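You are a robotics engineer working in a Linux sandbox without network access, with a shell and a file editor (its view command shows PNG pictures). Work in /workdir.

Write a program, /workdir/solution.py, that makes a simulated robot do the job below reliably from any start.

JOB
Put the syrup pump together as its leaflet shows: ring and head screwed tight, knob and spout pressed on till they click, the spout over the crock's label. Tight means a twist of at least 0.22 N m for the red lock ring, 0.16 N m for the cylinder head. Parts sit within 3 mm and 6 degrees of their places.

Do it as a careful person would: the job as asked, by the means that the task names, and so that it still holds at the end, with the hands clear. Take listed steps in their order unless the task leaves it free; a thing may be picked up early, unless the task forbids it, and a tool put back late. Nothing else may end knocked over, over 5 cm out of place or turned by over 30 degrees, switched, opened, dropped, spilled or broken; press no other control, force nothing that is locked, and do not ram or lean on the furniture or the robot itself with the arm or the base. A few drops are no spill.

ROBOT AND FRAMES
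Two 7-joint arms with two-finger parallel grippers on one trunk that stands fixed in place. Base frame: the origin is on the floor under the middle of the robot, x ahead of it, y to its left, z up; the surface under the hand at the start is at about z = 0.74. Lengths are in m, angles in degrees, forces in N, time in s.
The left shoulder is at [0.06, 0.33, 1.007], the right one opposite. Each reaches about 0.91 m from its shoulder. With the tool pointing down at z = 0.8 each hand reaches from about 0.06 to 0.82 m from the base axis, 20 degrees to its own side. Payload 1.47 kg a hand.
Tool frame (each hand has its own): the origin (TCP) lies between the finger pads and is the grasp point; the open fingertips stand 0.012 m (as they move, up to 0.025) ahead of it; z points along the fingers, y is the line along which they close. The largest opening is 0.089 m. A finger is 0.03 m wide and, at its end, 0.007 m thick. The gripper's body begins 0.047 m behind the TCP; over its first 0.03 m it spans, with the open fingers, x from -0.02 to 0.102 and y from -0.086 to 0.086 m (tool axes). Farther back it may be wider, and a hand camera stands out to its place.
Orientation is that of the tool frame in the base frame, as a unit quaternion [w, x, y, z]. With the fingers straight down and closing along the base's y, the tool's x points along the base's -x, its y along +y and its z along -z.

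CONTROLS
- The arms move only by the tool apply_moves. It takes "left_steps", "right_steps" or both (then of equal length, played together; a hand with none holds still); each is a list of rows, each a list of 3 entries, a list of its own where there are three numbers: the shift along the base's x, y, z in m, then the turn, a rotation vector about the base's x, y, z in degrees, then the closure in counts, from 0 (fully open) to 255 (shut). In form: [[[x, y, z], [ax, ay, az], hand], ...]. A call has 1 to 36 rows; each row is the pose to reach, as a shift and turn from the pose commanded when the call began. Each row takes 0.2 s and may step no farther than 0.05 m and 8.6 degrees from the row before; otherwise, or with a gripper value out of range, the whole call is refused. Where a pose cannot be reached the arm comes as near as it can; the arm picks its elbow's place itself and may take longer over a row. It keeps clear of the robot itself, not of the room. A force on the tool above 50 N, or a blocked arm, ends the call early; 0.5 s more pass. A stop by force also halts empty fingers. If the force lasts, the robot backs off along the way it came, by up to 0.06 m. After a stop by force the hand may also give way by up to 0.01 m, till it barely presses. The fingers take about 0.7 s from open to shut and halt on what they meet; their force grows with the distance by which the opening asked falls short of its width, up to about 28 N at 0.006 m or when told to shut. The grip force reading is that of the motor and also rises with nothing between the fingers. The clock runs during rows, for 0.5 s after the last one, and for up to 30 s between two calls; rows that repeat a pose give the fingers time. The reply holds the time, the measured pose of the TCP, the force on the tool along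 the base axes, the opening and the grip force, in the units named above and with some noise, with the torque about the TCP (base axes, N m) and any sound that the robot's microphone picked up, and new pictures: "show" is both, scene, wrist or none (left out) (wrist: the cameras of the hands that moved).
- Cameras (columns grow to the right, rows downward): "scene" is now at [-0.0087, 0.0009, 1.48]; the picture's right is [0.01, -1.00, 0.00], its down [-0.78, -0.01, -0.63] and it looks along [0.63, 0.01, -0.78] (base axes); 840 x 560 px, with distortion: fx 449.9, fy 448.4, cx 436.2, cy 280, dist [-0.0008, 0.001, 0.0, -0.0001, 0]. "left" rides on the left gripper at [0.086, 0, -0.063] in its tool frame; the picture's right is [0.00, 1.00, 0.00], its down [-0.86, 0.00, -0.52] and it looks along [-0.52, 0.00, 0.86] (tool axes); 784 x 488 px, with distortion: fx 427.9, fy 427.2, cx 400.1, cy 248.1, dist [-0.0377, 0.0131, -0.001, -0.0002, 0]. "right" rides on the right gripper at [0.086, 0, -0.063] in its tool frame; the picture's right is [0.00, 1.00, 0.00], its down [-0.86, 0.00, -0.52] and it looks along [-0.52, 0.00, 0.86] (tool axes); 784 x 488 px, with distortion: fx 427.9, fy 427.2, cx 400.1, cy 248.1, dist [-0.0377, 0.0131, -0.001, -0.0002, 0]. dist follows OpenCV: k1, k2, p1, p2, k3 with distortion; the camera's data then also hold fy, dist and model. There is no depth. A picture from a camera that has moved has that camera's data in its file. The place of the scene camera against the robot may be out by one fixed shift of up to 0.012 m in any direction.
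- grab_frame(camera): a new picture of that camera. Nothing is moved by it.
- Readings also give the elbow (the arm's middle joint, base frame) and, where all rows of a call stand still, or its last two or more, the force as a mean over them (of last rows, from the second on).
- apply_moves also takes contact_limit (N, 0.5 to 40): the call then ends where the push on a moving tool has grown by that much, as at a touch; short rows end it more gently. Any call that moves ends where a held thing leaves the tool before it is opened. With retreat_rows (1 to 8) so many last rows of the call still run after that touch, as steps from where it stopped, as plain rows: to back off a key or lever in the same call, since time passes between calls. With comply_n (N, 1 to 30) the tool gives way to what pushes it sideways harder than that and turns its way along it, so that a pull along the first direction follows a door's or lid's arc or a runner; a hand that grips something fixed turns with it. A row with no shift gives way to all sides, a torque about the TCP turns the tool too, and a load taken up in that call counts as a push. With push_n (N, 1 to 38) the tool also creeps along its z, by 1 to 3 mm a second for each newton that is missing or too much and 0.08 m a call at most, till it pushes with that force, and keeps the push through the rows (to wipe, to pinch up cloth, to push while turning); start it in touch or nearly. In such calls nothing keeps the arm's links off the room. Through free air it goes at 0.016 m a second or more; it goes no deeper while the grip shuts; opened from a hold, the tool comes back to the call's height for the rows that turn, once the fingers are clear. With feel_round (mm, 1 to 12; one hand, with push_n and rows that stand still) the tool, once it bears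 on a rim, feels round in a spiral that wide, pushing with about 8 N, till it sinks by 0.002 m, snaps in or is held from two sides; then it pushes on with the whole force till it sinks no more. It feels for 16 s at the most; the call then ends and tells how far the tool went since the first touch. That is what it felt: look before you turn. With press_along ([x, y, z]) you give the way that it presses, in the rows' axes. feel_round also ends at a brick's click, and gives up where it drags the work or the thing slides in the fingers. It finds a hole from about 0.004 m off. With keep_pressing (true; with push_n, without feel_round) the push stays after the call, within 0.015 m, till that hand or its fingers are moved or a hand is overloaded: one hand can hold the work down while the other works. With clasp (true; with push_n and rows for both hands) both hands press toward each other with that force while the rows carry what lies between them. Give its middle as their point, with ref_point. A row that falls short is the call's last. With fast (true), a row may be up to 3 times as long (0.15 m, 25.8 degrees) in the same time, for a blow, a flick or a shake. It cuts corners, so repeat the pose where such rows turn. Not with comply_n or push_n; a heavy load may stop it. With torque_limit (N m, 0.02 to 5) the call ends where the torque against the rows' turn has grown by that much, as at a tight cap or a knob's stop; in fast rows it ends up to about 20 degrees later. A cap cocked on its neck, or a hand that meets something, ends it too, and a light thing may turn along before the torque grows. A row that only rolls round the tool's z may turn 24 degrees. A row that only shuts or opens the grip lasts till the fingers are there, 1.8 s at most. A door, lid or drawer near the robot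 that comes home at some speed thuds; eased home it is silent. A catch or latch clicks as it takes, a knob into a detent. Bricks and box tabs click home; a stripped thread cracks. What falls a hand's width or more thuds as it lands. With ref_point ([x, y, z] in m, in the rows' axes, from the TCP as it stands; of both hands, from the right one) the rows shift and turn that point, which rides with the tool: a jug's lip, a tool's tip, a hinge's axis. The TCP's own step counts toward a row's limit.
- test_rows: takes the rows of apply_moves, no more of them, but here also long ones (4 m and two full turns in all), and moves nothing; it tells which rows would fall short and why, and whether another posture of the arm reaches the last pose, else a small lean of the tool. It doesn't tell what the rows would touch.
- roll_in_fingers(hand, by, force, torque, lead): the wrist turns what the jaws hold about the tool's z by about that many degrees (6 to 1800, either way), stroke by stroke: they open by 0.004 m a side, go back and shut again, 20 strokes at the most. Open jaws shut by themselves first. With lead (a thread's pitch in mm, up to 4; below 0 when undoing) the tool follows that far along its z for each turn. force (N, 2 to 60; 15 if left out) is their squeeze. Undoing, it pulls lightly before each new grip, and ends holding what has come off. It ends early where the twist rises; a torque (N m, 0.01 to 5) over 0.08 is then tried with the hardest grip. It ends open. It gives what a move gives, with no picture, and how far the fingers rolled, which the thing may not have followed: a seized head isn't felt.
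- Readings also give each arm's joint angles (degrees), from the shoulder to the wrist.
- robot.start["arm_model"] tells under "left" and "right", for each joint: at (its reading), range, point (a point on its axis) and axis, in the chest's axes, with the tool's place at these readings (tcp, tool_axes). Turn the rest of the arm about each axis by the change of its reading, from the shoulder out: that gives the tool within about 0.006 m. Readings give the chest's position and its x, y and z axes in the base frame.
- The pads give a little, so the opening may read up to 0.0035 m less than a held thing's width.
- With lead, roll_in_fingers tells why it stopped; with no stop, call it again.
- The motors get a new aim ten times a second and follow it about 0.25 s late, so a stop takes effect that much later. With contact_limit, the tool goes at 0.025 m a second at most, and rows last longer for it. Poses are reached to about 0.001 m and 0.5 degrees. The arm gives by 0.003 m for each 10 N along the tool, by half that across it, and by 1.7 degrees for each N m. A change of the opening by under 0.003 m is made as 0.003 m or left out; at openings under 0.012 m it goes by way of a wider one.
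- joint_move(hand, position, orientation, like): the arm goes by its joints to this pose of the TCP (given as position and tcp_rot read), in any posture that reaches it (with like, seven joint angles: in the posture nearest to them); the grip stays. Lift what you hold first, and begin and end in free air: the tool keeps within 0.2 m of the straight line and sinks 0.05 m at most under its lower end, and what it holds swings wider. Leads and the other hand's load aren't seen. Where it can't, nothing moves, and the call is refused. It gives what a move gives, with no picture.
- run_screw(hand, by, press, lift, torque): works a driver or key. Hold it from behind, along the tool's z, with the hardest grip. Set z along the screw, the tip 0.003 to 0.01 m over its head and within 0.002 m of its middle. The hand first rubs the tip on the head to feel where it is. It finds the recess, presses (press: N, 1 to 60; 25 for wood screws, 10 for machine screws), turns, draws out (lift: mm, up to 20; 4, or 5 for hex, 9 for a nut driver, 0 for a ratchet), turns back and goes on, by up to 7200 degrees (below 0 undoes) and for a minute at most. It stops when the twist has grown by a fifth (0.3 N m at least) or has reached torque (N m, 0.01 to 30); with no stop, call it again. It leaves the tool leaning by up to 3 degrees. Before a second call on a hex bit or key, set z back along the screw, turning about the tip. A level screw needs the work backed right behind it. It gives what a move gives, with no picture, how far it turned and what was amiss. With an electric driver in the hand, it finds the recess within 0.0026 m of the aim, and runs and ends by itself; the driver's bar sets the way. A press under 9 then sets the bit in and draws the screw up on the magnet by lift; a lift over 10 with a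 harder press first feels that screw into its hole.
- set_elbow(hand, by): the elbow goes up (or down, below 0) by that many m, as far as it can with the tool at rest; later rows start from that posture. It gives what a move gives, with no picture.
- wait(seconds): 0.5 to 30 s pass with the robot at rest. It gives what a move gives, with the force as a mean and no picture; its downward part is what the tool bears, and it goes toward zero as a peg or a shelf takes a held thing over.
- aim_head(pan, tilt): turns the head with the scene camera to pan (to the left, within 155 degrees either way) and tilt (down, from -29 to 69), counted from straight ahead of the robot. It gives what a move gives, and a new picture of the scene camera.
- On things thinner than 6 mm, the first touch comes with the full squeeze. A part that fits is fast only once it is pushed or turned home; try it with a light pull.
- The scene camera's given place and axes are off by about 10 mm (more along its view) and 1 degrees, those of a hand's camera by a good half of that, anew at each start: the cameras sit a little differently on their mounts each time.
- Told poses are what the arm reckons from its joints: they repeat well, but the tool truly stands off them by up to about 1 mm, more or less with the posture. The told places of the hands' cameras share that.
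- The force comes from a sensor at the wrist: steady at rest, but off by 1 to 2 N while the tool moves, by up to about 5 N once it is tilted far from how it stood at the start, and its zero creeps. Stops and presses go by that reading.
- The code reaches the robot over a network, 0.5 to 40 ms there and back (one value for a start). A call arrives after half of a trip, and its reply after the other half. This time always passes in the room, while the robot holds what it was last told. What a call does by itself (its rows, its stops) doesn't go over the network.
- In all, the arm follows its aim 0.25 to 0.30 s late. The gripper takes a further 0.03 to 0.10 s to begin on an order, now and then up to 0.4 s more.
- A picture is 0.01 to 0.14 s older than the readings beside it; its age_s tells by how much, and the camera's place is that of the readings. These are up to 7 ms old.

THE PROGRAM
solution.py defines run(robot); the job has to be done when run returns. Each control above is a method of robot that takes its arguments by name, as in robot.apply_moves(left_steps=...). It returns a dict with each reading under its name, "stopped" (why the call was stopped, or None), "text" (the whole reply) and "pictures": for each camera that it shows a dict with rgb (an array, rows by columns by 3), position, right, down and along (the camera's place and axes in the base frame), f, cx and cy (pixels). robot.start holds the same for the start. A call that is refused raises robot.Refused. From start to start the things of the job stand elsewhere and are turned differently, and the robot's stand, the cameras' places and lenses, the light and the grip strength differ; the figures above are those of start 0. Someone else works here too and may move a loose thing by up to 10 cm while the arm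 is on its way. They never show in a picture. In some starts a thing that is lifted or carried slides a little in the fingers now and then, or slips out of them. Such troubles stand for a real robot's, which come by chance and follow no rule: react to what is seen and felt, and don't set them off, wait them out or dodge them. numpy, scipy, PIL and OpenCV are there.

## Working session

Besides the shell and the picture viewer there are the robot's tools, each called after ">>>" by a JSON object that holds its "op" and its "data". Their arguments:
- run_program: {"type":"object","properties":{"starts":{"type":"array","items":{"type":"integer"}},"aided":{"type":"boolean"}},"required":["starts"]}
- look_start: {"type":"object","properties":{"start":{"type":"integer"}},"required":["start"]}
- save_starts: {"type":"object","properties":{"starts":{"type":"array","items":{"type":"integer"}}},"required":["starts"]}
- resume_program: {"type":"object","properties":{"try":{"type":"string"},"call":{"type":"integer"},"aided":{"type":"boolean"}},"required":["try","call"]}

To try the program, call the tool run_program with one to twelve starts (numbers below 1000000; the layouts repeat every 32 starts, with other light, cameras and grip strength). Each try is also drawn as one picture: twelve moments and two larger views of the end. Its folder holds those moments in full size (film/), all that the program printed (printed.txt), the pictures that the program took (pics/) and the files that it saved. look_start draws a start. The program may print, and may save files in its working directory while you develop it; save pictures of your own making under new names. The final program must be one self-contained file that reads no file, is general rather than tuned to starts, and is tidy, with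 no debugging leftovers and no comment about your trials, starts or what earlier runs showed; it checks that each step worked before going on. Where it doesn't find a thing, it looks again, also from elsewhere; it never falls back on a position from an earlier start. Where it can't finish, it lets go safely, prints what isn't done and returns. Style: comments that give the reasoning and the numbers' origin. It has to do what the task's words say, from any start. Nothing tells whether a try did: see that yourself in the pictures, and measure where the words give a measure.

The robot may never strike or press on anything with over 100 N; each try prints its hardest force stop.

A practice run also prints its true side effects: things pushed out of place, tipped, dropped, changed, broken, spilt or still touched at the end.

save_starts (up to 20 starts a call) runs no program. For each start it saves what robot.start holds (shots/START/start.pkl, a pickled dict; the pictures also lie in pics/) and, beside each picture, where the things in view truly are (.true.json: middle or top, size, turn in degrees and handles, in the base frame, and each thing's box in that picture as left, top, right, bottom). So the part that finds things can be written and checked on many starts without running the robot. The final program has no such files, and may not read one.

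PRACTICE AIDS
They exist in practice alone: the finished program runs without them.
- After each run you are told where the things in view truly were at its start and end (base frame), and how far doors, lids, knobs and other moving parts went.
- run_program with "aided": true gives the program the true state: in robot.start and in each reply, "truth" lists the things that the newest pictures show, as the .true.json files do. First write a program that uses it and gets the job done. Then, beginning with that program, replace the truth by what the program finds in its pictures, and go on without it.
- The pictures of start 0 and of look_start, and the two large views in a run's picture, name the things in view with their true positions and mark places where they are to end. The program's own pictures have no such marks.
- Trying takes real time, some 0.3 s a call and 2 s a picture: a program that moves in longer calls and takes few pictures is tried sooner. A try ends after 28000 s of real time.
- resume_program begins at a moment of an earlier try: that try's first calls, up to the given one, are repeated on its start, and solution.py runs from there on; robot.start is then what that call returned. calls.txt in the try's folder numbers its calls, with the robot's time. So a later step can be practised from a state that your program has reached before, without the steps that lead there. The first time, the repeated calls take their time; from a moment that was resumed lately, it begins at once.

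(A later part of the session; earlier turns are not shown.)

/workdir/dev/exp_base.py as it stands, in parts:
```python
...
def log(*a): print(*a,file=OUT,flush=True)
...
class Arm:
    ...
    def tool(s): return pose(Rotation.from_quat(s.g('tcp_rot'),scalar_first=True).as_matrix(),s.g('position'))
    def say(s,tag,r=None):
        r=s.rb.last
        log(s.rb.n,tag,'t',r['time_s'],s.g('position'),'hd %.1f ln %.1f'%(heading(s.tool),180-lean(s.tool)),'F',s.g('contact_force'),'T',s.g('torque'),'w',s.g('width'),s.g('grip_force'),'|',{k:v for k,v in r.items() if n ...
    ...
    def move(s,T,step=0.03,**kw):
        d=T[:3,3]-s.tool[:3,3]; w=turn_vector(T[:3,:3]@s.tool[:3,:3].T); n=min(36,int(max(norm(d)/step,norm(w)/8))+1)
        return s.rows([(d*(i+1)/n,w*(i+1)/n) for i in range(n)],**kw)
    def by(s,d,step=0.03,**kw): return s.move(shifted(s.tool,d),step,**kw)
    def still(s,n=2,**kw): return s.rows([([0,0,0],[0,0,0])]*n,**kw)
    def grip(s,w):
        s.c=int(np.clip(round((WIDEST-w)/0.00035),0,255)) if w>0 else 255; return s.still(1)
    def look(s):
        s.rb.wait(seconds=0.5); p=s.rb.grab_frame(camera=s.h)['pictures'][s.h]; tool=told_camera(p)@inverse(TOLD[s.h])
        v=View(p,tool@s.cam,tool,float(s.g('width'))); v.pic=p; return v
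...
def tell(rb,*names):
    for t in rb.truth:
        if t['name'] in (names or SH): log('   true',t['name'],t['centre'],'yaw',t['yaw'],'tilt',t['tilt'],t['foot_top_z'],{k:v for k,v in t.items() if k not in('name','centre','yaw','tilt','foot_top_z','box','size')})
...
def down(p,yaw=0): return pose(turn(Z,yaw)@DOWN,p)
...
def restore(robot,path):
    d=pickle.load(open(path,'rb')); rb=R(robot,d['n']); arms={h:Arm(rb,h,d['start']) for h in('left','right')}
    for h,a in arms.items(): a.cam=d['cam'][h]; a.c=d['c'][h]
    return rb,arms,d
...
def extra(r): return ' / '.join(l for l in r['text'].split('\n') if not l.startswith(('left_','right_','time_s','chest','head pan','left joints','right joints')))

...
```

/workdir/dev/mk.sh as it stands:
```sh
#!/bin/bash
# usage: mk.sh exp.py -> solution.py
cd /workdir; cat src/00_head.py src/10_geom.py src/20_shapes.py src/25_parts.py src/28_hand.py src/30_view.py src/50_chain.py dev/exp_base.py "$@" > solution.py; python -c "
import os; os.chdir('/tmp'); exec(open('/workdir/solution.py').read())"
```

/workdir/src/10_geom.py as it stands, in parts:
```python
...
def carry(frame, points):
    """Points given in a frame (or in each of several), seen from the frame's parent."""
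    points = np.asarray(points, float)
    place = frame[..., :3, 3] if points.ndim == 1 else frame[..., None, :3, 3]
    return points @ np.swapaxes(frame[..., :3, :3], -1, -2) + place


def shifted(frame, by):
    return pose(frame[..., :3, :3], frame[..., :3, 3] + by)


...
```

```bash
cd /workdir && cat dev/exp8.py; grep -n -A12 "SAVED s14" runs/018_start9/log.txt | cut -c1-400; cat dev/tab.txt | cut -c1-330
```

```text
def curve(a,n,step,lim,tag):
    z0=a.tool[2,3]; out=[]
    for i in range(n):
        r=a.rows([([0,0,-step],[0,0,0])]*3); f=a.g('contact_force')[2]; out.append('%.1f:%.1f%s'%((z0-a.tool[2,3])*1e3,f,' '+str(r['heard']) if 'heard' in r else ''))
        if abs(f)>lim or 'heard' in r: break
    log(tag,'from',z0,' '.join(out))
def run(robot):
    rb,arms,d=restore(robot,'/workdir/runs/017_start9/s12.pkl'); W=d['W']; st=d['start']; a=arms['left']; top=W['top']
    a.by(.07*Z); high(a); a.grip(WIDEST); a.jm(a.park); a=arms['right']
    T2=Shape(Turned([(0,97),(27.6,97),(27.6,109),(19,109),(19,117),(24.7,117),(24.7,132),(23,134),(5.9,134),(5.9,186.4),(4.6,189),(0,189)],(-40,0)),Turned([(7.9,96),(11,96),(11,127.3),(10,128.6),(7.9,128.6)],(50,0)))
    for key in('portion collar','portion collar2'):
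        T=fetch(a,W,'portion collar',-100,.027,.045,[-.04,0,top],key=key,target=T2)
        a.move(shifted(T,-.06*Z),.003,contact_limit=4); a.say('collar on'); log(T[:3,3]); a.grip(.045); a.by(.07*Z); a.look(); tell(rb,'plunger','portion collar'); high(a)
    save('s13',rb,arms,st,W=W)
    T=fetch(a,W,'pump knob',-100,.027,.06,[-.04,0,top],target=T2); a.still(); save('s14',rb,arms,st,W=W,T=T)
    a.move(shifted(T,-.03*Z),.002,contact_limit=3); a.say('knob on'); log(T[:3,3]); a.look(); tell(rb,'pump knob')
    curve(a,20,.0012,30,'knob'); a.look(); tell(rb,'pump knob','plunger')
    a.grip(.06); a.by(.04*Z); a.look(); tell(rb,'pump knob','plunger'); high(a); save('s15',rb,arms,st,W=W)
    a.grip(WIDEST); P=measure(a,'pump spout',W['pump spout'],-130,slack=(2,2,2,3,3,3),hh=.07); hp=heading(P); B=W['pump body']; log('spout lean',lean(P),P)
    G=P@down([0,0,.027],0); a.grip(.05); a.move(shifted(G,.06*Z)); a.move(G,.01); a.look(); a.grip(0); a.say('shut spout'); held=inverse(a.tool)@P; held[1,3]=0; a.look()
    a.by(.03*Z,.005); a.by(.15*Z); T=B@pose(place=[.05,0,.1286])@inverse(held); a.move(shifted(T,.05*Z)); a.move(shifted(T,.012*Z)); v=a.look()
    B2,m=fit(T2,B,[v],(.05,.05,1,2,2,2),3,[(SPOUT,v.tool@held),(KNOB,B@pose(place=[-.04,0,.175]))]); log('hover',(B2-B)[:3,3]*1e3,m); align(a,shifted(T,.004*Z),held[:3,3]); a.look(); tell(rb,'pump spout','pump body')
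    a.still(); save('s16',rb,arms,st,W=W,T=T)
    a.move(shifted(T,-.03*Z),.002,contact_limit=3); a.say('spout on'); log(T[:3,3]); a.look(); tell(rb,'pump spout')
    curve(a,20,.0012,30,'spout'); a.look(); tell(rb,'pump spout'); a.grip(.05); a.by(.06*Z); a.look(); tell(rb)
37:SAVED s14 589
38-   STOP 590 apply_moves stopped in row 11 (right hand): the force on the tool changed by as much as was asked; the commanded pose now lies on the row's line, as far along as the tool got
39-590 knob on t 838.2 [0.6146 0.0772 0.9517] hd 80.1 ln 0.3 F [ 0.1 -1.1  1.7] T [ 0.1   0.01 -0.01] w 0.0394 27.9 | {}
40-[0.6148 0.0764 0.9632]
41-   true pump knob [0.613, 0.08, 0.938] yaw 38.0 tilt 0 [0.924, 0.952] {}
42-knob from 0.9517 0.1:3.4 0.1:4.8 0.2:6.0 0.2:7.1 0.3:9.8 0.3:11.2 0.3:11.6 0.4:12.4 0.4:13.6 0.4:14.4 0.5:17.1 0.5:18.1 0.6:19.1 0.8:19.9 0.9:20.9 1.1:21.9 1.8:22.5 2.7:22.3 4.6:22.1 5.1:22.4
43-   true plunger [0.613, 0.08, 0.887] yaw -107.0 tilt 2 [0.839, 0.936] {}
44-   true pump knob [0.614, 0.081, 0.937] yaw 38.0 tilt 1 [0.923, 0.952] {}
45-   true plunger [0.613, 0.079, 0.888] yaw -107.0 tilt 1 [0.84, 0.936] {}
46-   true pump knob [0.614, 0.08, 0.938] yaw 38.0 tilt 1 [0.924, 0.952] {}
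47-SAVED s15 620
48-   fit pump spout [ 0.6261 -0.1939  0.7482] 178.3 m 0.38 vs true [ 1.7 -1.8  0.5]
49-spout lean 5.518058041993148 [[-0.9949 -0.0311 -0.0958  0.6261]
== syrup crock
0 [0.62, 0.049, 0.79] [0.1, 0.17, 0.1] -91.0 0 [0.74, 0.84] 
1 [0.54, -0.002, 0.79] [0.1, 0.17, 0.1] -81.0 0 [0.74, 0.84] 
2 [0.518, -0.029, 0.79] [0.1, 0.17, 0.1] -92.0 0 [0.74, 0.84] 
3 [0.59, 0.149, 0.79] [0.1, 0.17, 0.1] -95.0 0 [0.74, 0.84] 
4 [0.613, 0.067, 0.79] [0.1, 0.17, 0.1] -89.0 0 [0.74, 0.84] 
5 [0.57, 0.01, 0.79] [0.1, 0.17, 0.1] -90.0 0 [0.74, 0.84] 
6 [0.59, 0.16, 0.79] [0.1, 0.17, 0.1] -98.0 0 [0.74, 0.84] 
7 [0.563, 0.098, 0.79] [0.1, 0.17, 0.1] -88.0 0 [0.74, 0.84] 
8 [0.659, 0.147, 0.79] [0.1, 0.17, 0.1] -88.0 0 [0.74, 0.84] 
9 [0.57, 0.073, 0.79] [0.1, 0.17, 0.1] -84.0 0 [0.74, 0.84] 
10 [0.632, 0.062, 0.79] [0.1, 0.17, 0.1] -89.0 0 [0.74, 0.84] 
11 [0.557, 0.07, 0.79] [0.1, 0.17, 0.1] -88.0 0 [0.74, 0.84] 
12 [0.424, 0.056, 0.79] [0.1, 0.17, 0.1] -90.0 0 [0.74, 0.84] 
13 [0.727, 0.153, 0.79] [0.1, 0.17, 0.1] -87.0 0 [0.74, 0.84] 
14 [0.526, 0.05, 0.79] [0.1, 0.17, 0.1] -95.0 0 [0.74, 0.84] 
15 [0.663, 0.099, 0.79] [0.1, 0.17, 0.1] -97.0 0 [0.74, 0.84] 
16 [0.517, -0.048, 0.79] [0.1, 0.17, 0.1] -78.0 0 [0.74, 0.84] 
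17 [0.497, 0.113, 0.79] [0.1, 0.17, 0.1] -88.0 0 [0.74, 0.84] 
18 [0.567, 0.072, 0.79] [0.1, 0.17, 0.1] -94.0 0 [0.74, 0.84] 
19 [0.586, 0.121, 0.79] [0.1, 0.17, 0.1] -88.0 0 [0.74, 0.84] 
20 [0.635, -0.039, 0.79] [0.1, 0.17, 0.1] 89.0 0 [0.74, 0.84] 
21 [0.56, 0.094, 0.79] [0.1, 0.17, 0.1] -93.0 0 [0.74, 0.84] 
22 [0.631, 0.092, 0.79] [0.1, 0.17, 0.1] -91.0 0 [0.74, 0.84] 
23 [0.492, 0.12, 0.79] [0.1, 0.17, 0.1] 102.0 0 [0.74, 0.84] 
24 [0.57, 0.16, 0.79] [0.1, 0.17, 0.1] -90.0 0 [0.74, 0.84] 
25 [0.622, 0.059, 0.79] [0.1, 0.17, 0.1] -100.0 0 [0.74, 0.84] 
26 [0.61, 0.05, 0.79] [0.1, 0.17, 0.1] -98.0 0 [0.74, 0.84] 
27 [0.694, -0.036, 0.79] [0.1, 0.17, 0.1] -98.0 0 [0.74, 0.84] 
28 [0.68, 0.002, 0.79] [0.1, 0.17, 0.1] 98.0 0 [0.74, 0.84] 
29 [0.668, 0.002, 0.79] [0.1, 0.17, 0.1] -86.0 0 [0.74, 0.84] 
30 [0.57, 0.11, 0.79] [0.1, 0.17, 0.1] -90.0 0 [0.74, 0.84] 
31 [0.444, 0.15, 0.79] [0.1, 0.17, 0.1] 82.0 0 [0.74, 0.84] 
== pump body
0 [0.591, 0.204, 0.804] [0.086, 0.156, 0.129] -170.0 0 [0.74, 0.869] 
1 [0.473, 0.159, 0.804] [0.086, 0.156, 0.129] -97.0 0 [0.74, 0.869] 
2 [0.622, 0.099, 0.804] [0.086, 0.156, 0.129] -91.0 0 [0.74, 0.869] 
3 [0.651, 0.276, 0.804] [0.086, 0.156, 0.129] 98.0 0 [0.74, 0.869] 
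4 [0.72, 0.187, 0.804] [0.086, 0.156, 0.129] -97.0 0 [0.74, 0.869] 
5 [0.606, 0.139, 0.804] [0.086, 0.156, 0.129] 71.0 0 [0.74, 0.869] 
6 [0.585, 0.306, 0.804] [0.086, 0.156, 0.129] -92.0 0 [0.74, 0.869] 
7 [0.605, 0.234, 0.804] [0.086, 0.156, 0.129] -105.0 0 [0.74, 0.869] 
8 [0.696, 0.303, 0.804] [0.086, 0.156, 0.129] -90.0 0 [0.74, 0.869] 
9 [0.602, 0.207, 0.804] [0.086, 0.156, 0.129] -89.0 0 [0.74, 0.869] 
10 [0.674, 0.227, 0.804] [0.086, 0.156, 0.129] -95.0 0 [0.74, 0.869] 
11 [0.646, 0.189, 0.804] [0.086, 0.156, 0.129] -88.0 0 [0.74, 0.869] 
12 [0.43, 0.202, 0.804] [0.086, 0.156, 0.129] -88.0 0 [0.74, 0.869] 
13 [0.704, 0.278, 0.804] [0.086, 0.156, 0.129] -93.0 0 [0.74, 0.869] 
14 [0.504, 0.183, 0.804] [0.086, 0.156, 0.129] -98.0 0 [0.74, 0.869] 
15 [0.69, 0.236, 0.804] [0.086, 0.156, 0.129] 76.0 0 [0.74, 0.869] 
16 [0.543, 0.091, 0.804] [0.086, 0.156, 0.129] -83.0 0 [0.74, 0.869] 
17 [0.605, 0.244, 0.804] [0.086, 0.156, 0.129] -96.0 0 [0.74, 0.869] 
18 [0.648, 0.205, 0.804] [0.086, 0.156, 0.129] -91.0 0 [0.74, 0.869] 
19 [0.645, 0.255, 0.804] [0.086, 0.156, 0.129] -88.0 0 [0.74, 0.869] 
20 [0.69, 0.087, 0.804] [0.086, 0.156, 0.129] -103.0 0 [0.74, 0.869] 
21 [0.608, 0.252, 0.804] [0.086, 0.156, 0.129] -84.0 0 [0.74, 0.869] 
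22 [0.725, 0.228, 0.804] [0.086, 0.156, 0.129] 84.0 0 [0.74, 0.869] 
23 [0.492, 0.255, 0.804] [0.086, 0.156, 0.129] -86.0 0 [0.74, 0.869] 
24 [0.579, 0.291, 0.804] [0.086, 0.156, 0.129] -93.0 0 [0.74, 0.869] 
25 [0.644, 0.2, 0.804] [0.086, 0.156, 0.129] -91.0 0 [0.74, 0.869] 
26 [0.685, 0.192, 0.804] [0.086, 0.156, 0.129] 77.0 0 [0.74, 0.869] 
27 [0.63, 0.095, 0.804] [0.086, 0.156, 0.129] -93.0 0 [0.74, 0.869] 
28 [0.632, 0.143, 0.804] [0.086, 0.156, 0.129] -90.0 0 [0.74, 0.869] 
29 [0.563, 0.132, 0.804] [0.086, 0.156, 0.129] -95.0 0 [0.74, 0.869] 
30 [0.581, 0.226, 0.804] [0.086, 0.156, 0.129] -91.0 0 [0.74, 0.869] 
31 [0.526, 0.291, 0.804] [0.086, 0.156, 0.129] -77.0 0 [0.74, 0.869] 
== crock cover
0 [0.727, 0.363, 0.748] [0.104, 0.174, 0.016] 93.0 0 [0.74, 0.756] 
1 [0.645, 0.323, 0.748] [0.104, 0.174, 0.016] 85.0 0 [0.74, 0.756] 
2 [0.569, 0.25, 0.748] [0.104, 0.174, 0.016] -75.0 0 [0.74, 0.756] 
3 [0.639, 0.426, 0.748] [0.104, 0.174, 0.016] -95.0 0 [0.74, 0.756] 
4 [0.595, 0.346, 0.748] [0.104, 0.174, 0.016] -104.0 0 [0.74, 0.756] 
5 [0.639, 0.292, 0.748] [0.104, 0.174, 0.016] -98.0 0 [0.74, 0.756] 
6 [0.598, 0.461, 0.748] [0.104, 0.174, 0.016] -95.0 0 [0.74, 0.756] 
7 [0.634, 0.385, 0.748] [0.104, 0.174, 0.016] 81.0 0 [0.74, 0.756] 
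8 [0.684, 0.459, 0.748] [0.104, 0.174, 0.016] -103.0 0 [0.74, 0.756] 
9 [0.66, 0.352, 0.748] [0.104, 0.174, 0.016] -92.0 0 [0.74, 0.756] 
10 [0.639, 0.377, 0.748] [0.104, 0.174, 0.016] -99.0 0 [0.74, 0.756] 
11 [0.557, 0.344, 0.748] [0.104, 0.174, 0.016] -72.0 0 [0.74, 0.756] 
12 [0.46, 0.328, 0.748] [0.104, 0.174, 0.016] -95.0 0 [0.74, 0.756] 
13 [0.719, 0.444, 0.748] [0.104, 0.174, 0.016] -117.0 0 [0.74, 0.756] 
14 [0.612, 0.335, 0.748] [0.104, 0.174, 0.016] -88.0 0 [0.74, 0.756] 
15 [0.643, 0.402, 0.748] [0.104, 0.174, 0.016] -109.0 0 [0.74, 0.756] 
16 [0.531, 0.253, 0.748] [0.104, 0.174, 0.016] -91.0 0 [0.74, 0.756] 
17 [0.612, 0.413, 0.748] [0.104, 0.174, 0.016] -77.0 0 [0.74, 0.756] 
18 [0.664, 0.347, 0.748] [0.104, 0.174, 0.016] -85.0 0 [0.74, 0.756] 
19 [0.509, 0.396, 0.748] [0.104, 0.174, 0.016] -82.0 0 [0.74, 0.756] 
20 [0.639, 0.262, 0.748] [0.104, 0.174, 0.016] -101.0 0 [0.74, 0.756] 
21 [0.568, 0.419, 0.748] [0.104, 0.174, 0.016] 97.0 0 [0.74, 0.756] 
22 [0.678, 0.422, 0.748] [0.104, 0.174, 0.016] -100.0 0 [0.74, 0.756] 
23 [0.523, 0.4, 0.748] [0.104, 0.174, 0.016] -82.0 0 [0.74, 0.756] 
24 [0.655, 0.456, 0.748] [0.104, 0.174, 0.016] 72.0 0 [0.74, 0.756] 
25 [0.714, 0.352, 0.748] [0.104, 0.174, 0.016] -107.0 0 [0.74, 0.756] 
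26 [0.542, 0.327, 0.748] [0.104, 0.174, 0.016] -87.0 0 [0.74, 0.756] 
27 [0.693, 0.225, 0.748] [0.104, 0.174, 0.016] -93.0 0 [0.74, 0.756] 
28 [0.71, 0.268, 0.748] [0.104, 0.174, 0.016] -92.0 0 [0.74, 0.756] 
29 [0.636, 0.281, 0.748] [0.104, 0.174, 0.016] -104.0 0 [0.74, 0.756] 
30 [0.645, 0.387, 0.748] [0.104, 0.174, 0.016] -89.0 0 [0.74, 0.756] 
31 [0.558, 0.459, 0.748] [0.104, 0.174, 0.016] -98.0 0 [0.74, 0.756] 
== large valve ball
0 [0.442, -0.09, 0.749] [0.019, 0.019, 0.019] -80.0 0 [0.74, 0.759] 
1 [0.441, -0.214, 0.757] [0.019, 0.019, 0.019] -90.0 0 [0.748, 0.767] 
2 [0.666, 0.005, 0.749] [0.019, 0.019, 0.019] 122.0 0 [0.74, 0.759] 
3 [0.489, 0.0, 0.757] [0.019, 0.019, 0.019] -70.0 0 [0.748, 0.767] 
4 [0.796, 0.056, 0.749] [0.019, 0.019, 0.019] 49.0 0 [0.74, 0.759] 
5 [0.597, -0.067, 0.749] [0.019, 0.019, 0.019] 159.0 0 [0.74, 0.759] 
6 [0.387, -0.031, 0.749] [0.019, 0.019, 0.019] -130.0 0 [0.74, 0.759] 
7 [0.435, 0.152, 0.749] [0.019, 0.019, 0.019] 119.0 0 [0.74, 0.759] 
8 [0.512, 0.213, 0.749] [0.019, 0.019, 0.019] 165.0 0 [0.74, 0.759] 
9 [0.682, -0.098, 0.757] [0.019, 0.019, 0.019] -150.0 0 [0.748, 0.767] 
10 [0.724, -0.021, 0.749] [0.019, 0.019, 0.019] -16.0 0 [0.74, 0.759] 
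11 [0.386, -0.14, 0.749] [0.019, 0.019, 0.019] -102.0 0 [0.74, 0.759] 
12 [0.273, 0.137, 0.749] [0.019, 0.019, 0.019] 62.0 0 [0.74, 0.759] 
13 [0.586, 0.274, 0.749] [0.019, 0.019, 0.019] 97.0 0 [0.74, 0.759] 
14 [0.404, 0.01, 0.749] [0.019, 0.019, 0.019] -26.0 0 [0.74, 0.759] 
15 [0.472, 0.2, 0.749] [0.019, 0.019, 0.019] 71.0 0 [0.74, 0.759] 
16 [0.345, -0.076, 0.749] [0.019, 0.019, 0.019] 14.0 0 [0.74, 0.759] 
17 [0.376, 0.14, 0.749] [0.019, 0.019, 0.019] 1.0 0 [0.74, 0.759] 
18 [0.454, 0.177, 0.749] [0.019, 0.019, 0.019] -38.0 0 [0.74, 0.759] 
19 [0.721, 0.03, 0.749] [0.019, 0.019, 0.019] -51.0 0 [0.74, 0.759] 
20 [0.521, -0.226, 0.757] [0.019, 0.019, 0.019] 108.0 0 [0.748, 0.767] 
21 [0.496, -0.004, 0.757] [0.019, 0.019, 0.019] 131.0 0 [0.748, 0.767] 
22 [0.739, -0.084, 0.757] [0.019, 0.019, 0.019] -103.0 0 [0.748, 0.767] 
23 [0.652, 0.001, 0.749] [0.019, 0.019, 0.019] -6.0 0 [0.74, 0.759] 
24 [0.416, 0.138, 0.749] [0.019, 0.019, 0.019] 139.0 0 [0.74, 0.759] 
25 [0.728, -0.247, 0.749] [0.019, 0.019, 0.019] 21.0 0 [0.74, 0.759] 
26 [0.492, -0.009, 0.749] [0.019, 0.019, 0.019] -16.0 0 [0.74, 0.759] 
27 [0.561, -0.097, 0.749] [0.019, 0.019, 0.019] 162.0 0 [0.74, 0.759] 
28 [0.531, -0.041, 0.749] [0.019, 0.019, 0.019] 92.0 0 [0.74, 0.759] 
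29 [0.513, 0.013, 0.749] [0.019, 0.019, 0.019] -97.0 0 [0.74, 0.759] 
30 [0.385, 0.177, 0.749] [0.019, 0.019, 0.019] 38.0 0 [0.74, 0.759] 
31 [0.346, -0.081, 0.749] [0.019, 0.019, 0.019] 176.0 0 [0.74, 0.759] 
== small valve ball
0 [0.662, -0.032, 0.754] [0.013, 0.013, 0.013] -93.0 0 [0.748, 0.761] 
1 [0.527, -0.252, 0.754] [0.013, 0.013, 0.013] 162.0 0 [0.748, 0.761] 
2 [0.335, -0.163, 0.746] [0.013, 0.013, 0.013] 23.0 0 [0.74, 0.753] 
3 [0.474, 0.09, 0.746] [0.013, 0.013, 0.013] -173.0 0 [0.74, 0.753] 
4 [0.671, -0.241, 0.746] [0.013, 0.013, 0.013] 74.0 0 [0.74, 0.753] 
5 [0.448, -0.034, 0.746] [0.013, 0.013, 0.013] 122.0 0 [0.74, 0.753] 
6 [0.47, 0.224, 0.746] [0.013, 0.013, 0.013] -18.0 0 [0.74, 0.753] 
7 [0.783, -0.164, 0.746] [0.013, 0.013, 0.013] 50.0 0 [0.74, 0.753] 
9 [0.718, -0.122, 0.754] [0.013, 0.013, 0.013] -36.0 0 [0.748, 0.761] 
10 [0.728, -0.145, 0.754] [0.013, 0.013, 0.013] -109.0 0 [0.748, 0.761] 
11 [0.528, -0.262, 0.746] [0.013, 0.013, 0.013] 78.0 0 [0.74, 0.753] 
12 [0.468, -0.111, 0.754] [0.013, 0.013, 0.013] 143.0 0 [0.748, 0.761] 
13 [0.733, 0.042, 0.754] [0.013, 0.013, 0.013] -63.0 0 [0.748, 0.761] 
14 [0.658, 0.114, 0.746] [0.013, 0.013, 0.013] -95.0 0 [0.74, 0.753] 
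15 [0.5, -0.199, 0.746] [0.013, 0.013, 0.013] -95.0 0 [0.74, 0.753] 
16 [0.691, -0.28, 0.746] [0.013, 0.013, 0.013] -104.0 0 [0.74, 0.753] 
17 [0.416, -0.006, 0.746] [0.013, 0.013, 0.013] -76.0 0 [0.74, 0.753] 
18 [0.596, -0.087, 0.754] [0.013, 0.013, 0.013] -121.0 0 [0.748, 0.761] 
19 [0.605, -0.082, 0.754] [0.013, 0.013, 0.013] -31.0 0 [0.748, 0.761] 
20 [0.644, -0.248, 0.754] [0.013, 0.013, 0.013] 90.0 0 [0.748, 0.761] 
21 [0.487, -0.058, 0.754] [0.013, 0.013, 0.013] -12.0 0 [0.748, 0.761] 
22 [0.87, -0.117, 0.746] [0.013, 0.013, 0.013] 123.0 0 [0.74, 0.753] 
23 [0.355, 0.293, 0.746] [0.013, 0.013, 0.013] 147.0 0 [0.74, 0.753] 
24 [0.429, 0.272, 0.746] [0.013, 0.013, 0.013] 46.0 0 [0.74, 0.753] 
25 [0.789, 0.079, 0.746] [0.013, 0.013, 0.013] -140.0 0 [0.74, 0.753] 
26 [0.723, -0.046, 0.754] [0.013, 0.013, 0.013] -148.0 0 [0.748, 0.761] 
27 [0.489, -0.066, 0.746] [0.013, 0.013, 0.013] -169.0 0 [0.74, 0.753] 
28 [0.534, -0.149, 0.754] [0.013, 0.013, 0.013] 1.0 0 [0.748, 0.761] 
29 [0.698, -0.115, 0.754] [0.013, 0.013, 0.013] 125.0 0 [0.748, 0.761] 
30 [0.701, 0.208, 0.746] [0.013, 0.013, 0.013] -3.0 0 [0.74, 0.753] 
31 [0.711, -0.01, 0.746] [0.013, 0.013, 0.013] 163.0 0 [0.74, 0.753] 
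== pump spring
0 [0.693, 0.202, 0.775] [0.028, 0.028, 0.07] -16.0 0 [0.74, 0.81] 
1 [0.71, -0.037, 0.775] [0.028, 0.028, 0.07] -35.0 0 [0.74, 0.81] 
2 [0.488, -0.287, 0.783] [0.028, 0.028, 0.07] 176.0 0 [0.748, 0.818] 
3 [0.736, -0.051, 0.775] [0.028, 0.028, 0.07] 103.0 0 [0.74, 0.81] 
4 [0.443, 0.082, 0.775] [0.028, 0.028, 0.07] 8.0 0 [0.74, 0.81] 
5 [0.525, -0.166, 0.783] [0.028, 0.028, 0.07] 130.0 0 [0.748, 0.818] 
6 [0.78, -0.05, 0.775] [0.028, 0.028, 0.07] 59.0 0 [0.74, 0.81] 
7 [0.457, -0.139, 0.783] [0.028, 0.028, 0.07] -57.0 0 [0.748, 0.818] 
< truncated lines 212-281 >
...012] -131.0 0 [0.74, 0.752] 
6 [0.422, 0.162, 0.746] [0.026, 0.026, 0.012] -68.0 0 [0.74, 0.752] 
6 [0.394, 0.111, 0.746] [0.026, 0.026, 0.012] -113.0 0 [0.74, 0.752] 
7 [0.392, 0.014, 0.746] [0.026, 0.026, 0.012] 45.0 0 [0.74, 0.752] 
7 [0.399, 0.082, 0.746] [0.026, 0.026, 0.012] 149.0 0 [0.74, 0.752] 
8 [0.496, -0.155, 0.746] [0.026, 0.026, 0.012] 24.0 0 [0.74, 0.752] 
8 [0.488, -0.094, 0.746] [0.026, 0.026, 0.012] -74.0 0 [0.74, 0.752] 
9 [0.432, -0.213, 0.746] [0.026, 0.026, 0.012] -39.0 0 [0.74, 0.752] 
9 [0.442, -0.006, 0.746] [0.026, 0.026, 0.012] -160.0 0 [0.74, 0.752] 
10 [0.65, -0.134, 0.754] [0.026, 0.026, 0.012] 0.0 0 [0.748, 0.76] 
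10 [0.804, -0.121, 0.746] [0.026, 0.026, 0.012] 115.0 0 [0.74, 0.752] 
11 [0.381, 0.08, 0.746] [0.026, 0.026, 0.012] -18.0 0 [0.74, 0.752] 
11 [0.517, -0.206, 0.754] [0.026, 0.026, 0.012] -161.0 0 [0.748, 0.76] 
12 [0.319, -0.214, 0.754] [0.026, 0.026, 0.012] 91.0 0 [0.748, 0.76] 
12 [0.248, -0.048, 0.752] [0.026, 0.026, 0.012] -36.0 29 [0.738, 0.766] 
13 [0.566, 0.147, 0.746] [0.026, 0.026, 0.012] -7.0 0 [0.74, 0.752] 
13 [0.856, 0.193, 0.746] [0.026, 0.026, 0.012] -145.0 0 [0.74, 0.752] 
14 [0.703, -0.229, 0.746] [0.026, 0.026, 0.012] 179.0 0 [0.74, 0.752] 
14 [0.334, 0.025, 0.746] [0.026, 0.026, 0.012] -62.0 0 [0.74, 0.752] 
15 [0.748, -0.066, 0.754] [0.026, 0.026, 0.012] -41.0 0 [0.748, 0.76] 
15 [0.445, -0.038, 0.746] [0.026, 0.026, 0.012] -74.0 0 [0.74, 0.752] 
16 [0.349, -0.182, 0.746] [0.026, 0.026, 0.012] 10.0 0 [0.74, 0.752] 
16 [0.641, -0.245, 0.754] [0.026, 0.026, 0.012] 168.0 0 [0.748, 0.76] 
17 [0.695, 0.076, 0.746] [0.026, 0.026, 0.012] 93.0 0 [0.74, 0.752] 
17 [0.621, -0.109, 0.754] [0.026, 0.026, 0.012] -2.0 0 [0.748, 0.76] 
18 [0.468, -0.241, 0.75] [0.026, 0.026, 0.012] 132.0 22 [0.738, 0.763] 
19 [0.452, 0.057, 0.746] [0.026, 0.026, 0.012] 126.0 0 [0.74, 0.752] 
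19 [0.696, -0.042, 0.754] [0.026, 0.026, 0.012] 5.0 0 [0.748, 0.76] 
20 [0.523, 0.08, 0.746] [0.026, 0.026, 0.012] 105.0 0 [0.74, 0.752] 
20 [0.715, -0.162, 0.754] [0.026, 0.026, 0.012] -149.0 0 [0.748, 0.76] 
21 [0.696, -0.154, 0.746] [0.026, 0.026, 0.012] 86.0 0 [0.74, 0.752] 
21 [0.581, -0.095, 0.754] [0.026, 0.026, 0.012] -85.0 0 [0.748, 0.76] 
22 [0.603, 0.25, 0.746] [0.026, 0.026, 0.012] -141.0 0 [0.74, 0.752] 
22 [0.606, -0.085, 0.754] [0.026, 0.026, 0.012] 24.0 0 [0.748, 0.76] 
23 [0.628, 0.175, 0.746] [0.026, 0.026, 0.012] 113.0 0 [0.74, 0.752] 
23 [0.332, 0.002, 0.754] [0.026, 0.026, 0.012] -10.0 0 [0.748, 0.76] 
24 [0.423, 0.319, 0.746] [0.026, 0.026, 0.012] 90.0 0 [0.74, 0.752] 
24 [0.392, 0.034, 0.746] [0.026, 0.026, 0.012] 22.0 0 [0.74, 0.752] 
25 [0.526, -0.108, 0.754] [0.026, 0.026, 0.012] -14.0 0 [0.748, 0.76] 
25 [0.892, -0.117, 0.746] [0.026, 0.026, 0.012] 95.0 0 [0.74, 0.752] 
26 [0.65, -0.194, 0.754] [0.026, 0.026, 0.012] -60.0 0 [0.748, 0.76] 
26 [0.702, -0.143, 0.754] [0.026, 0.026, 0.012] -42.0 0 [0.748, 0.76] 
27 [0.546, -0.021, 0.746] [0.026, 0.026, 0.012] 142.0 0 [0.74, 0.752] 
27 [0.431, -0.127, 0.746] [0.026, 0.026, 0.012] -112.0 0 [0.74, 0.752] 
28 [0.836, -0.263, 0.746] [0.026, 0.026, 0.012] 89.0 0 [0.74, 0.752] 
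28 [0.459, -0.263, 0.746] [0.026, 0.026, 0.012] 172.0 0 [0.74, 0.752] 
29 [0.451, 0.148, 0.746] [0.026, 0.026, 0.012] -7.0 0 [0.74, 0.752] 
29 [0.51, -0.076, 0.752] [0.026, 0.026, 0.012] -76.0 35 [0.739, 0.766] 
30 [0.599, -0.01, 0.754] [0.026, 0.026, 0.012] 144.0 0 [0.748, 0.76] 
30 [0.599, -0.075, 0.754] [0.026, 0.026, 0.012] -166.0 0 [0.748, 0.76] 
31 [0.677, 0.247, 0.746] [0.026, 0.026, 0.012] -46.0 0 [0.74, 0.752] 
31 [0.552, 0.04, 0.754] [0.026, 0.026, 0.012] -105.0 0 [0.748, 0.76] 
== red lock ring
0 [0.467, 0.219, 0.746] [0.056, 0.056, 0.012] 107.0 0 [0.74, 0.752] 
1 [0.387, 0.025, 0.746] [0.056, 0.056, 0.012] -19.0 0 [0.74, 0.752] 
2 [0.381, 0.094, 0.746] [0.056, 0.056, 0.012] 27.0 0 [0.74, 0.752] 
3 [0.467, 0.258, 0.746] [0.056, 0.056, 0.012] 11.0 0 [0.74, 0.752] 
4 [0.426, 0.208, 0.746] [0.056, 0.056, 0.012] 4.0 0 [0.74, 0.752] 
5 [0.45, 0.181, 0.746] [0.056, 0.056, 0.012] -77.0 0 [0.74, 0.752] 
6 [0.425, 0.482, 0.746] [0.056, 0.056, 0.012] 118.0 0 [0.74, 0.752] 
7 [0.701, 0.121, 0.746] [0.056, 0.056, 0.012] 86.0 0 [0.74, 0.752] 
8 [0.537, 0.324, 0.746] [0.056, 0.056, 0.012] -154.0 0 [0.74, 0.752] 
9 [0.423, 0.191, 0.746] [0.056, 0.056, 0.012] 9.0 0 [0.74, 0.752] 
10 [0.48, 0.14, 0.746] [0.056, 0.056, 0.012] 88.0 0 [0.74, 0.752] 
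11 [0.399, 0.195, 0.746] [0.056, 0.056, 0.012] -90.0 0 [0.74, 0.752] 
12 [0.285, 0.206, 0.746] [0.056, 0.056, 0.012] -90.0 0 [0.74, 0.752] 
13 [0.531, 0.284, 0.746] [0.056, 0.056, 0.012] -3.0 0 [0.74, 0.752] 
14 [0.472, 0.382, 0.746] [0.056, 0.056, 0.012] 10.0 0 [0.74, 0.752] 
15 [0.488, 0.369, 0.746] [0.056, 0.056, 0.012] -70.0 0 [0.74, 0.752] 
16 [0.371, 0.288, 0.746] [0.056, 0.056, 0.012] -134.0 0 [0.74, 0.752] 
17 [0.423, 0.241, 0.746] [0.056, 0.056, 0.012] 67.0 0 [0.74, 0.752] 
18 [0.393, 0.086, 0.746] [0.056, 0.056, 0.012] -42.0 0 [0.74, 0.752] 
19 [0.431, 0.164, 0.746] [0.056, 0.056, 0.012] 89.0 0 [0.74, 0.752] 
20 [0.463, -0.041, 0.746] [0.056, 0.056, 0.012] 50.0 0 [0.74, 0.752] 
21 [0.355, 0.258, 0.746] [0.056, 0.056, 0.012] 166.0 0 [0.74, 0.752] 
22 [0.514, 0.447, 0.746] [0.056, 0.056, 0.012] -166.0 0 [0.74, 0.752] 
23 [0.306, 0.161, 0.746] [0.056, 0.056, 0.012] 104.0 0 [0.74, 0.752] 
24 [0.739, 0.268, 0.746] [0.056, 0.056, 0.012] 177.0 0 [0.74, 0.752] 
25 [0.479, 0.138, 0.746] [0.056, 0.056, 0.012] 105.0 0 [0.74, 0.752] 
26 [0.511, 0.174, 0.746] [0.056, 0.056, 0.012] 176.0 0 [0.74, 0.752] 
27 [0.482, 0.113, 0.746] [0.056, 0.056, 0.012] 135.0 0 [0.74, 0.752] 
28 [0.486, 0.048, 0.746] [0.056, 0.056, 0.012] -118.0 0 [0.74, 0.752] 
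29 [0.423, -0.019, 0.746] [0.056, 0.056, 0.012] 126.0 0 [0.74, 0.752] 
30 [0.386, -0.096, 0.746] [0.056, 0.056, 0.012] 162.0 0 [0.74, 0.752] 
31 [0.363, 0.268, 0.746] [0.056, 0.056, 0.012] -104.0 0 [0.74, 0.752] 
== cylinder head
0 [0.461, 0.059, 0.748] [0.05, 0.05, 0.017] -23.0 0 [0.74, 0.757] 
1 [0.427, 0.306, 0.748] [0.05, 0.05, 0.017] -114.0 0 [0.74, 0.757] 
2 [0.384, 0.236, 0.748] [0.05, 0.05, 0.017] 34.0 0 [0.74, 0.757] 
3 [0.412, 0.339, 0.748] [0.05, 0.05, 0.017] -102.0 0 [0.74, 0.757] 
4 [0.413, 0.312, 0.748] [0.05, 0.05, 0.017] -142.0 0 [0.74, 0.757] 
5 [0.446, 0.365, 0.748] [0.05, 0.05, 0.017] 121.0 0 [0.74, 0.757] 
6 [0.4, 0.362, 0.748] [0.05, 0.05, 0.017] -97.0 0 [0.74, 0.757] 
7 [0.444, 0.367, 0.748] [0.05, 0.05, 0.017] 150.0 0 [0.74, 0.757] 
8 [0.527, 0.439, 0.748] [0.05, 0.05, 0.017] -52.0 0 [0.74, 0.757] 
9 [0.411, 0.108, 0.748] [0.05, 0.05, 0.017] 5.0 0 [0.74, 0.757] 
10 [0.541, 0.239, 0.748] [0.05, 0.05, 0.017] -139.0 0 [0.74, 0.757] 
11 [0.4, 0.299, 0.748] [0.05, 0.05, 0.017] 160.0 0 [0.74, 0.757] 
12 [0.291, 0.347, 0.748] [0.05, 0.05, 0.017] 7.0 0 [0.74, 0.757] 
13 [0.553, 0.362, 0.748] [0.05, 0.05, 0.017] -18.0 0 [0.74, 0.757] 
14 [0.373, 0.214, 0.748] [0.05, 0.05, 0.017] 1.0 0 [0.74, 0.757] 
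15 [0.547, 0.23, 0.748] [0.05, 0.05, 0.017] -54.0 0 [0.74, 0.757] 
16 [0.364, 0.026, 0.748] [0.05, 0.05, 0.017] 126.0 0 [0.74, 0.757] 
17 [0.455, 0.346, 0.748] [0.05, 0.05, 0.017] 170.0 0 [0.74, 0.757] 
18 [0.503, 0.265, 0.748] [0.05, 0.05, 0.017] -102.0 0 [0.74, 0.757] 
19 [0.462, 0.281, 0.748] [0.05, 0.05, 0.017] -173.0 0 [0.74, 0.757] 
20 [0.461, 0.196, 0.748] [0.05, 0.05, 0.017] -78.0 0 [0.74, 0.757] 
21 [0.411, 0.122, 0.748] [0.05, 0.05, 0.017] 164.0 0 [0.74, 0.757] 
22 [0.498, 0.162, 0.748] [0.05, 0.05, 0.017] 161.0 0 [0.74, 0.757] 
23 [0.378, 0.363, 0.748] [0.05, 0.05, 0.017] -9.0 0 [0.74, 0.757] 
24 [0.399, 0.399, 0.748] [0.05, 0.05, 0.017] -111.0 0 [0.74, 0.757] 
25 [0.463, 0.264, 0.748] [0.05, 0.05, 0.017] 158.0 0 [0.74, 0.757] 
26 [0.469, 0.08, 0.748] [0.05, 0.05, 0.017] -107.0 0 [0.74, 0.757] 
27 [0.509, 0.278, 0.748] [0.05, 0.05, 0.017] 64.0 0 [0.74, 0.757] 
28 [0.566, 0.241, 0.748] [0.05, 0.05, 0.017] 90.0 0 [0.74, 0.757] 
29 [0.453, 0.292, 0.748] [0.05, 0.05, 0.017] -29.0 0 [0.74, 0.757] 
30 [0.48, 0.389, 0.748] [0.05, 0.05, 0.017] -45.0 0 [0.74, 0.757] 
31 [0.369, 0.451, 0.748] [0.05, 0.05, 0.017] 47.0 0 [0.74, 0.757] 
== pump knob
0 [0.574, -0.099, 0.761] [0.04, 0.04, 0.027] 107.0 0 [0.748, 0.775] 
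1 [0.69, 0.086, 0.753] [0.04, 0.04, 0.027] 70.0 0 [0.74, 0.767] 
2 [0.372, -0.018, 0.753] [0.04, 0.04, 0.027] 126.0 0 [0.74, 0.767] 
3 [0.718, 0.012, 0.753] [0.04, 0.04, 0.027] -45.0 0 [0.74, 0.767] 
4 [0.722, -0.133, 0.761] [0.04, 0.04, 0.027] -138.0 0 [0.748, 0.775] 
5 [0.439, 0.062, 0.753] [0.04, 0.04, 0.027] 18.0 0 [0.74, 0.767] 
6 [0.425, 0.283, 0.753] [0.04, 0.04, 0.027] 163.0 0 [0.74, 0.767] 
7 [0.44, 0.255, 0.753] [0.04, 0.04, 0.027] 5.0 0 [0.74, 0.767] 
8 [0.494, 0.011, 0.753] [0.04, 0.04, 0.027] 14.0 0 [0.74, 0.767] 
9 [0.505, -0.16, 0.761] [0.04, 0.04, 0.027] 38.0 0 [0.748, 0.775] 
10 [0.527, -0.082, 0.763] [0.04, 0.04, 0.027] 7.0 7 [0.746, 0.779] 
11 [0.599, -0.162, 0.761] [0.04, 0.04, 0.027] 107.0 0 [0.748, 0.775] 
12 [0.584, 0.03, 0.753] [0.04, 0.04, 0.027] 83.0 0 [0.74, 0.767] 
13 [0.87, 0.044, 0.753] [0.04, 0.04, 0.027] 81.0 0 [0.74, 0.767] 
14 [0.363, -0.174, 0.757] [0.04, 0.04, 0.027] -78.0 54 [0.73, 0.784] 
15 [0.625, -0.086, 0.761] [0.04, 0.04, 0.027] 69.0 0 [0.748, 0.775] 
16 [0.567, -0.151, 0.761] [0.04, 0.04, 0.027] 1.0 0 [0.748, 0.775] 
17 [0.404, -0.083, 0.753] [0.04, 0.04, 0.027] -138.0 0 [0.74, 0.767] 
18 [0.388, -0.017, 0.753] [0.04, 0.04, 0.027] 39.0 0 [0.74, 0.767] 
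19 [0.626, -0.179, 0.761] [0.04, 0.04, 0.027] -11.0 0 [0.748, 0.775] 
20 [0.473, -0.369, 0.753] [0.04, 0.04, 0.027] 85.0 0 [0.74, 0.767] 
21 [0.692, 0.147, 0.753] [0.04, 0.04, 0.027] 180.0 0 [0.74, 0.767] 
22 [0.627, -0.158, 0.761] [0.04, 0.04, 0.027] -92.0 0 [0.748, 0.775] 
23 [0.504, -0.175, 0.761] [0.04, 0.04, 0.027] 2.0 0 [0.748, 0.775] 
24 [0.552, -0.079, 0.761] [0.04, 0.04, 0.027] 2.0 0 [0.748, 0.775] 
25 [0.486, 0.023, 0.753] [0.04, 0.04, 0.027] -121.0 0 [0.74, 0.767] 
26 [0.526, -0.268, 0.753] [0.04, 0.04, 0.027] -1.0 0 [0.74, 0.767] 
27 [0.613, -0.239, 0.761] [0.04, 0.04, 0.027] 115.0 0 [0.748, 0.775] 
28 [0.897, -0.149, 0.753] [0.04, 0.04, 0.027] -159.0 0 [0.74, 0.767] 
29 [0.713, -0.292, 0.757] [0.04, 0.04, 0.027] -98.0 52 [0.726, 0.787] 
30 [0.723, 0.03, 0.76] [0.04, 0.04, 0.027] 2.0 90 [0.734, 0.786] 
31 [0.694, 0.142, 0.753] [0.04, 0.04, 0.027] 117.0 0 [0.74, 0.767] 
== pump spout
0 [0.535, -0.257, 0.751] [0.03, 0.094, 0.056] -162.0 90 [0.73, 0.771] 
1 [0.366, -0.123, 0.752] [0.03, 0.094, 0.056] 3.0 108 [0.729, 0.775] 
2 [0.686, -0.113, 0.752] [0.03, 0.094, 0.056] 14.0 108 [0.729, 0.775] 
3 [0.535, -0.108, 0.775] [0.03, 0.094, 0.056] -90.0 3 [0.745, 0.806] 
4 [0.442, -0.121, 0.752] [0.03, 0.094, 0.056] 26.0 108 [0.729, 0.775] 
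5 [0.541, -0.245, 0.775] [0.03, 0.094, 0.056] -90.0 3 [0.745, 0.806] 
6 [0.541, -0.095, 0.775] [0.03, 0.094, 0.056] -90.0 3 [0.744, 0.806] 
7 [0.541, -0.145, 0.775] [0.03, 0.094, 0.056] -90.0 3 [0.745, 0.806] 
8 [0.641, -0.095, 0.775] [0.03, 0.094, 0.056] -90.0 3 [0.744, 0.806] 
9 [0.592, -0.191, 0.775] [0.03, 0.094, 0.056] -92.0 3 [0.745, 0.806] 
10 [0.591, -0.195, 0.775] [0.03, 0.094, 0.056] -90.0 3 [0.744, 0.806] 
11 [0.736, -0.195, 0.752] [0.03, 0.094, 0.056] 13.0 108 [0.729, 0.775] 
12 [0.686, -0.184, 0.752] [0.03, 0.094, 0.056] 163.0 108 [0.729, 0.775] 
13 [0.634, -0.155, 0.752] [0.03, 0.094, 0.056] 91.0 108 [0.729, 0.775] 
14 [0.491, -0.195, 0.775] [0.03, 0.094, 0.056] -90.0 3 [0.745, 0.806] 
15 [0.591, -0.145, 0.775] [0.03, 0.094, 0.056] -90.0 3 [0.744, 0.806] 
16 [0.661, -0.342, 0.752] [0.03, 0.094, 0.056] -46.0 108 [0.729, 0.775] 
17 [0.49, -0.216, 0.758] [0.03, 0.094, 0.056] -53.0 112 [0.724, 0.791] 
18 [0.562, -0.19, 0.775] [0.03, 0.094, 0.056] -87.0 3 [0.744, 0.806] 
19 [0.541, -0.145, 0.775] [0.03, 0.094, 0.056] -90.0 3 [0.745, 0.806] 
20 [0.453, -0.291, 0.752] [0.03, 0.094, 0.056] -84.0 108 [0.729, 0.775] 
21 [0.491, -0.145, 0.775] [0.03, 0.094, 0.056] -90.0 3 [0.745, 0.806] 
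22 [0.482, 0.053, 0.752] [0.03, 0.094, 0.056] 33.0 108 [0.729, 0.775] 
23 [0.695, -0.157, 0.752] [0.03, 0.094, 0.056] 81.0 108 [0.729, 0.775] 
24 [0.721, 0.054, 0.752] [0.03, 0.094, 0.056] 44.0 108 [0.729, 0.775] 
25 [0.591, -0.195, 0.775] [0.03, 0.094, 0.056] -90.0 3 [0.745, 0.806] 
26 [0.428, -0.035, 0.752] [0.03, 0.094, 0.056] -4.0 108 [0.729, 0.775] 
27 [0.591, -0.295, 0.775] [0.03, 0.094, 0.056] -90.0 3 [0.745, 0.806] 
28 [0.591, -0.245, 0.775] [0.03, 0.094, 0.056] -90.0 3 [0.745, 0.806] 
29 [0.376, -0.131, 0.752] [0.03, 0.094, 0.056] 17.0 108 [0.729, 0.775] 
30 [0.416, 0.087, 0.752] [0.03, 0.094, 0.056] 98.0 108 [0.729, 0.775] 
31 [0.491, -0.095, 0.775] [0.03, 0.094, 0.056] -90.0 3 [0.745, 0.806] 
== drying board
0 [0.615, -0.13, 0.754] [0.2, 0.27, 0.028] -90.0 0 [0.74, 0.768] 
1 [0.565, -0.18, 0.754] [0.2, 0.27, 0.028] -90.0 0 [0.74, 0.768] 
2 [0.515, -0.23, 0.754] [0.2, 0.27, 0.028] -90.0 0 [0.74, 0.768] 
3 [0.558, -0.043, 0.754] [0.2, 0.27, 0.028] -90.0 0 [0.74, 0.768] 
4 [0.615, -0.13, 0.754] [0.2, 0.27, 0.028] -90.0 0 [0.74, 0.768] 
5 [0.565, -0.18, 0.754] [0.2, 0.27, 0.028] -90.0 0 [0.74, 0.768] 
6 [0.565, -0.03, 0.754] [0.2, 0.27, 0.028] -90.0 0 [0.74, 0.768] 
7 [0.565, -0.08, 0.754] [0.2, 0.27, 0.028] -90.0 0 [0.74, 0.768] 
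9 [0.617, -0.127, 0.754] [0.2, 0.27, 0.028] -92.0 0 [0.74, 0.768] 
10 [0.615, -0.13, 0.754] [0.2, 0.27, 0.028] -90.0 0 [0.74, 0.768] 
11 [0.565, -0.13, 0.754] [0.2, 0.27, 0.028] -90.0 0 [0.74, 0.768] 
12 [0.388, -0.121, 0.754] [0.2, 0.27, 0.028] -91.0 0 [0.74, 0.768] 
13 [0.715, -0.03, 0.754] [0.2, 0.27, 0.028] -90.0 0 [0.74, 0.768] 
14 [0.515, -0.13, 0.754] [0.2, 0.27, 0.028] -90.0 0 [0.74, 0.768] 
15 [0.615, -0.08, 0.754] [0.2, 0.27, 0.028] -90.0 0 [0.74, 0.768] 
16 [0.515, -0.23, 0.754] [0.2, 0.27, 0.028] -90.0 0 [0.74, 0.768] 
17 [0.602, -0.098, 0.754] [0.2, 0.27, 0.028] -84.0 0 [0.74, 0.768] 
18 [0.582, -0.124, 0.754] [0.2, 0.27, 0.028] -87.0 0 [0.74, 0.768] 
19 [0.565, -0.08, 0.754] [0.2, 0.27, 0.028] -90.0 0 [0.74, 0.768] 
21 [0.515, -0.08, 0.754] [0.2, 0.27, 0.028] -90.0 0 [0.74, 0.768] 
22 [0.665, -0.08, 0.754] [0.2, 0.27, 0.028] -90.0 0 [0.74, 0.768] 
23 [0.465, -0.08, 0.754] [0.2, 0.27, 0.028] -90.0 0 [0.74, 0.768] 
24 [0.563, -0.04, 0.754] [0.2, 0.27, 0.028] -92.0 0 [0.74, 0.768] 
26 [0.615, -0.13, 0.754] [0.2, 0.27, 0.028] -90.0 0 [0.74, 0.768] 
27 [0.615, -0.23, 0.754] [0.2, 0.27, 0.028] -90.0 0 [0.74, 0.768] 
28 [0.615, -0.18, 0.754] [0.2, 0.27, 0.028] -90.0 0 [0.74, 0.768] 
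29 [0.565, -0.18, 0.754] [0.2, 0.27, 0.028] -90.0 0 [0.74, 0.768] 
30 [0.577, -0.098, 0.754] [0.2, 0.27, 0.028] -89.0 0 [0.74, 0.768] 
31 [0.515, -0.03, 0.754] [0.2, 0.27, 0.028] -90.0 0 [0.74, 0.768] 
== crumb pan
23
== black roller
27
== red roller
12 [0.475, -0.367, 0.765] [0.036, 0.036, 0.15] -90.0 90 [0.747, 0.783] 
16 [0.575, -0.467, 0.765] [0.036, 0.036, 0.15] -90.0 90 [0.747, 0.783] 
20 [0.675, -0.467, 0.765] [0.036, 0.036, 0.15] -90.0 90 [0.747, 0.783] 
21 [0.575, -0.317, 0.765] [0.036, 0.036, 0.15] -90.0 90 [0.747, 0.783] 
23 [0.525, -0.317, 0.765] [0.036, 0.036, 0.15] -90.0 90 [0.747, 0.783] 
31 [0.575, -0.267, 0.765] [0.036, 0.036, 0.15] -90.0 90 [0.747, 0.783] 
```

View /workdir/start0/pics/000_scene.png

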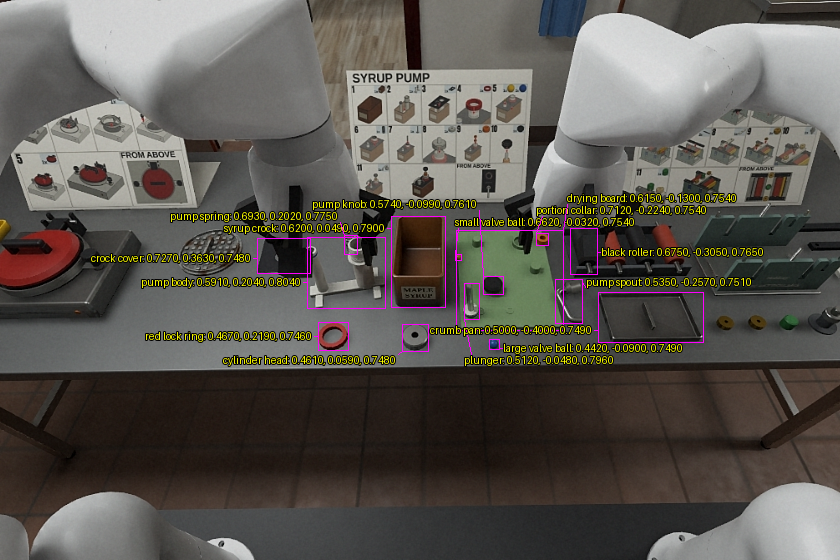

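```bash
cd /workdir && cat > dev/exp10.py <<'E'
def run(robot):
    rb,arms,d=restore(robot,'/workdir/runs/018_start9/s15.pkl'); W=d['W']; st=d['start']; a=arms['right']
    B=W['pump body']; a.grip(0)
    T=down(carry(B,[-.04,0,.206+.025]),-100); a.move(shifted(T,.02*Z)); a.move(shifted(T,-.005*Z),.003,contact_limit=3); a.say('touch'); log(T[:3,3])
    for f in (20,26,32,38):
        r=a.still(8,push_n=f); a.say('push %d'%f); log(extra(r))
        if 'heard' in r: break
    r=a.still(3); a.say('after'); a.by(.03*Z); a.look(); tell(rb,'pump knob','plunger','portion collar','cylinder head')
    a.grip(.06); G=down(carry(B,[-.04,0,.206-.004]),-100); a.move(G,.01); a.grip(0); a.say('shut'); z=a.tool[2,3]
    r=a.by(.03*Z,.002,contact_limit=4); a.say('pull4'); log(extra(r)); a.look(); tell(rb,'pump knob','plunger')
    r=a.by(.03*Z,.002,contact_limit=12); a.say('pull12'); log(extra(r)); a.look(); tell(rb,'pump knob','plunger','pump body')
    a.move(G,.002,contact_limit=12); a.say('down'); a.look(); tell(rb,'pump knob','plunger','pump body')
    a.grip(.06); a.by(.06*Z); a.look(); tell(rb)
E
dev/mk.sh dev/exp10.py
```

```text
(no output)
```

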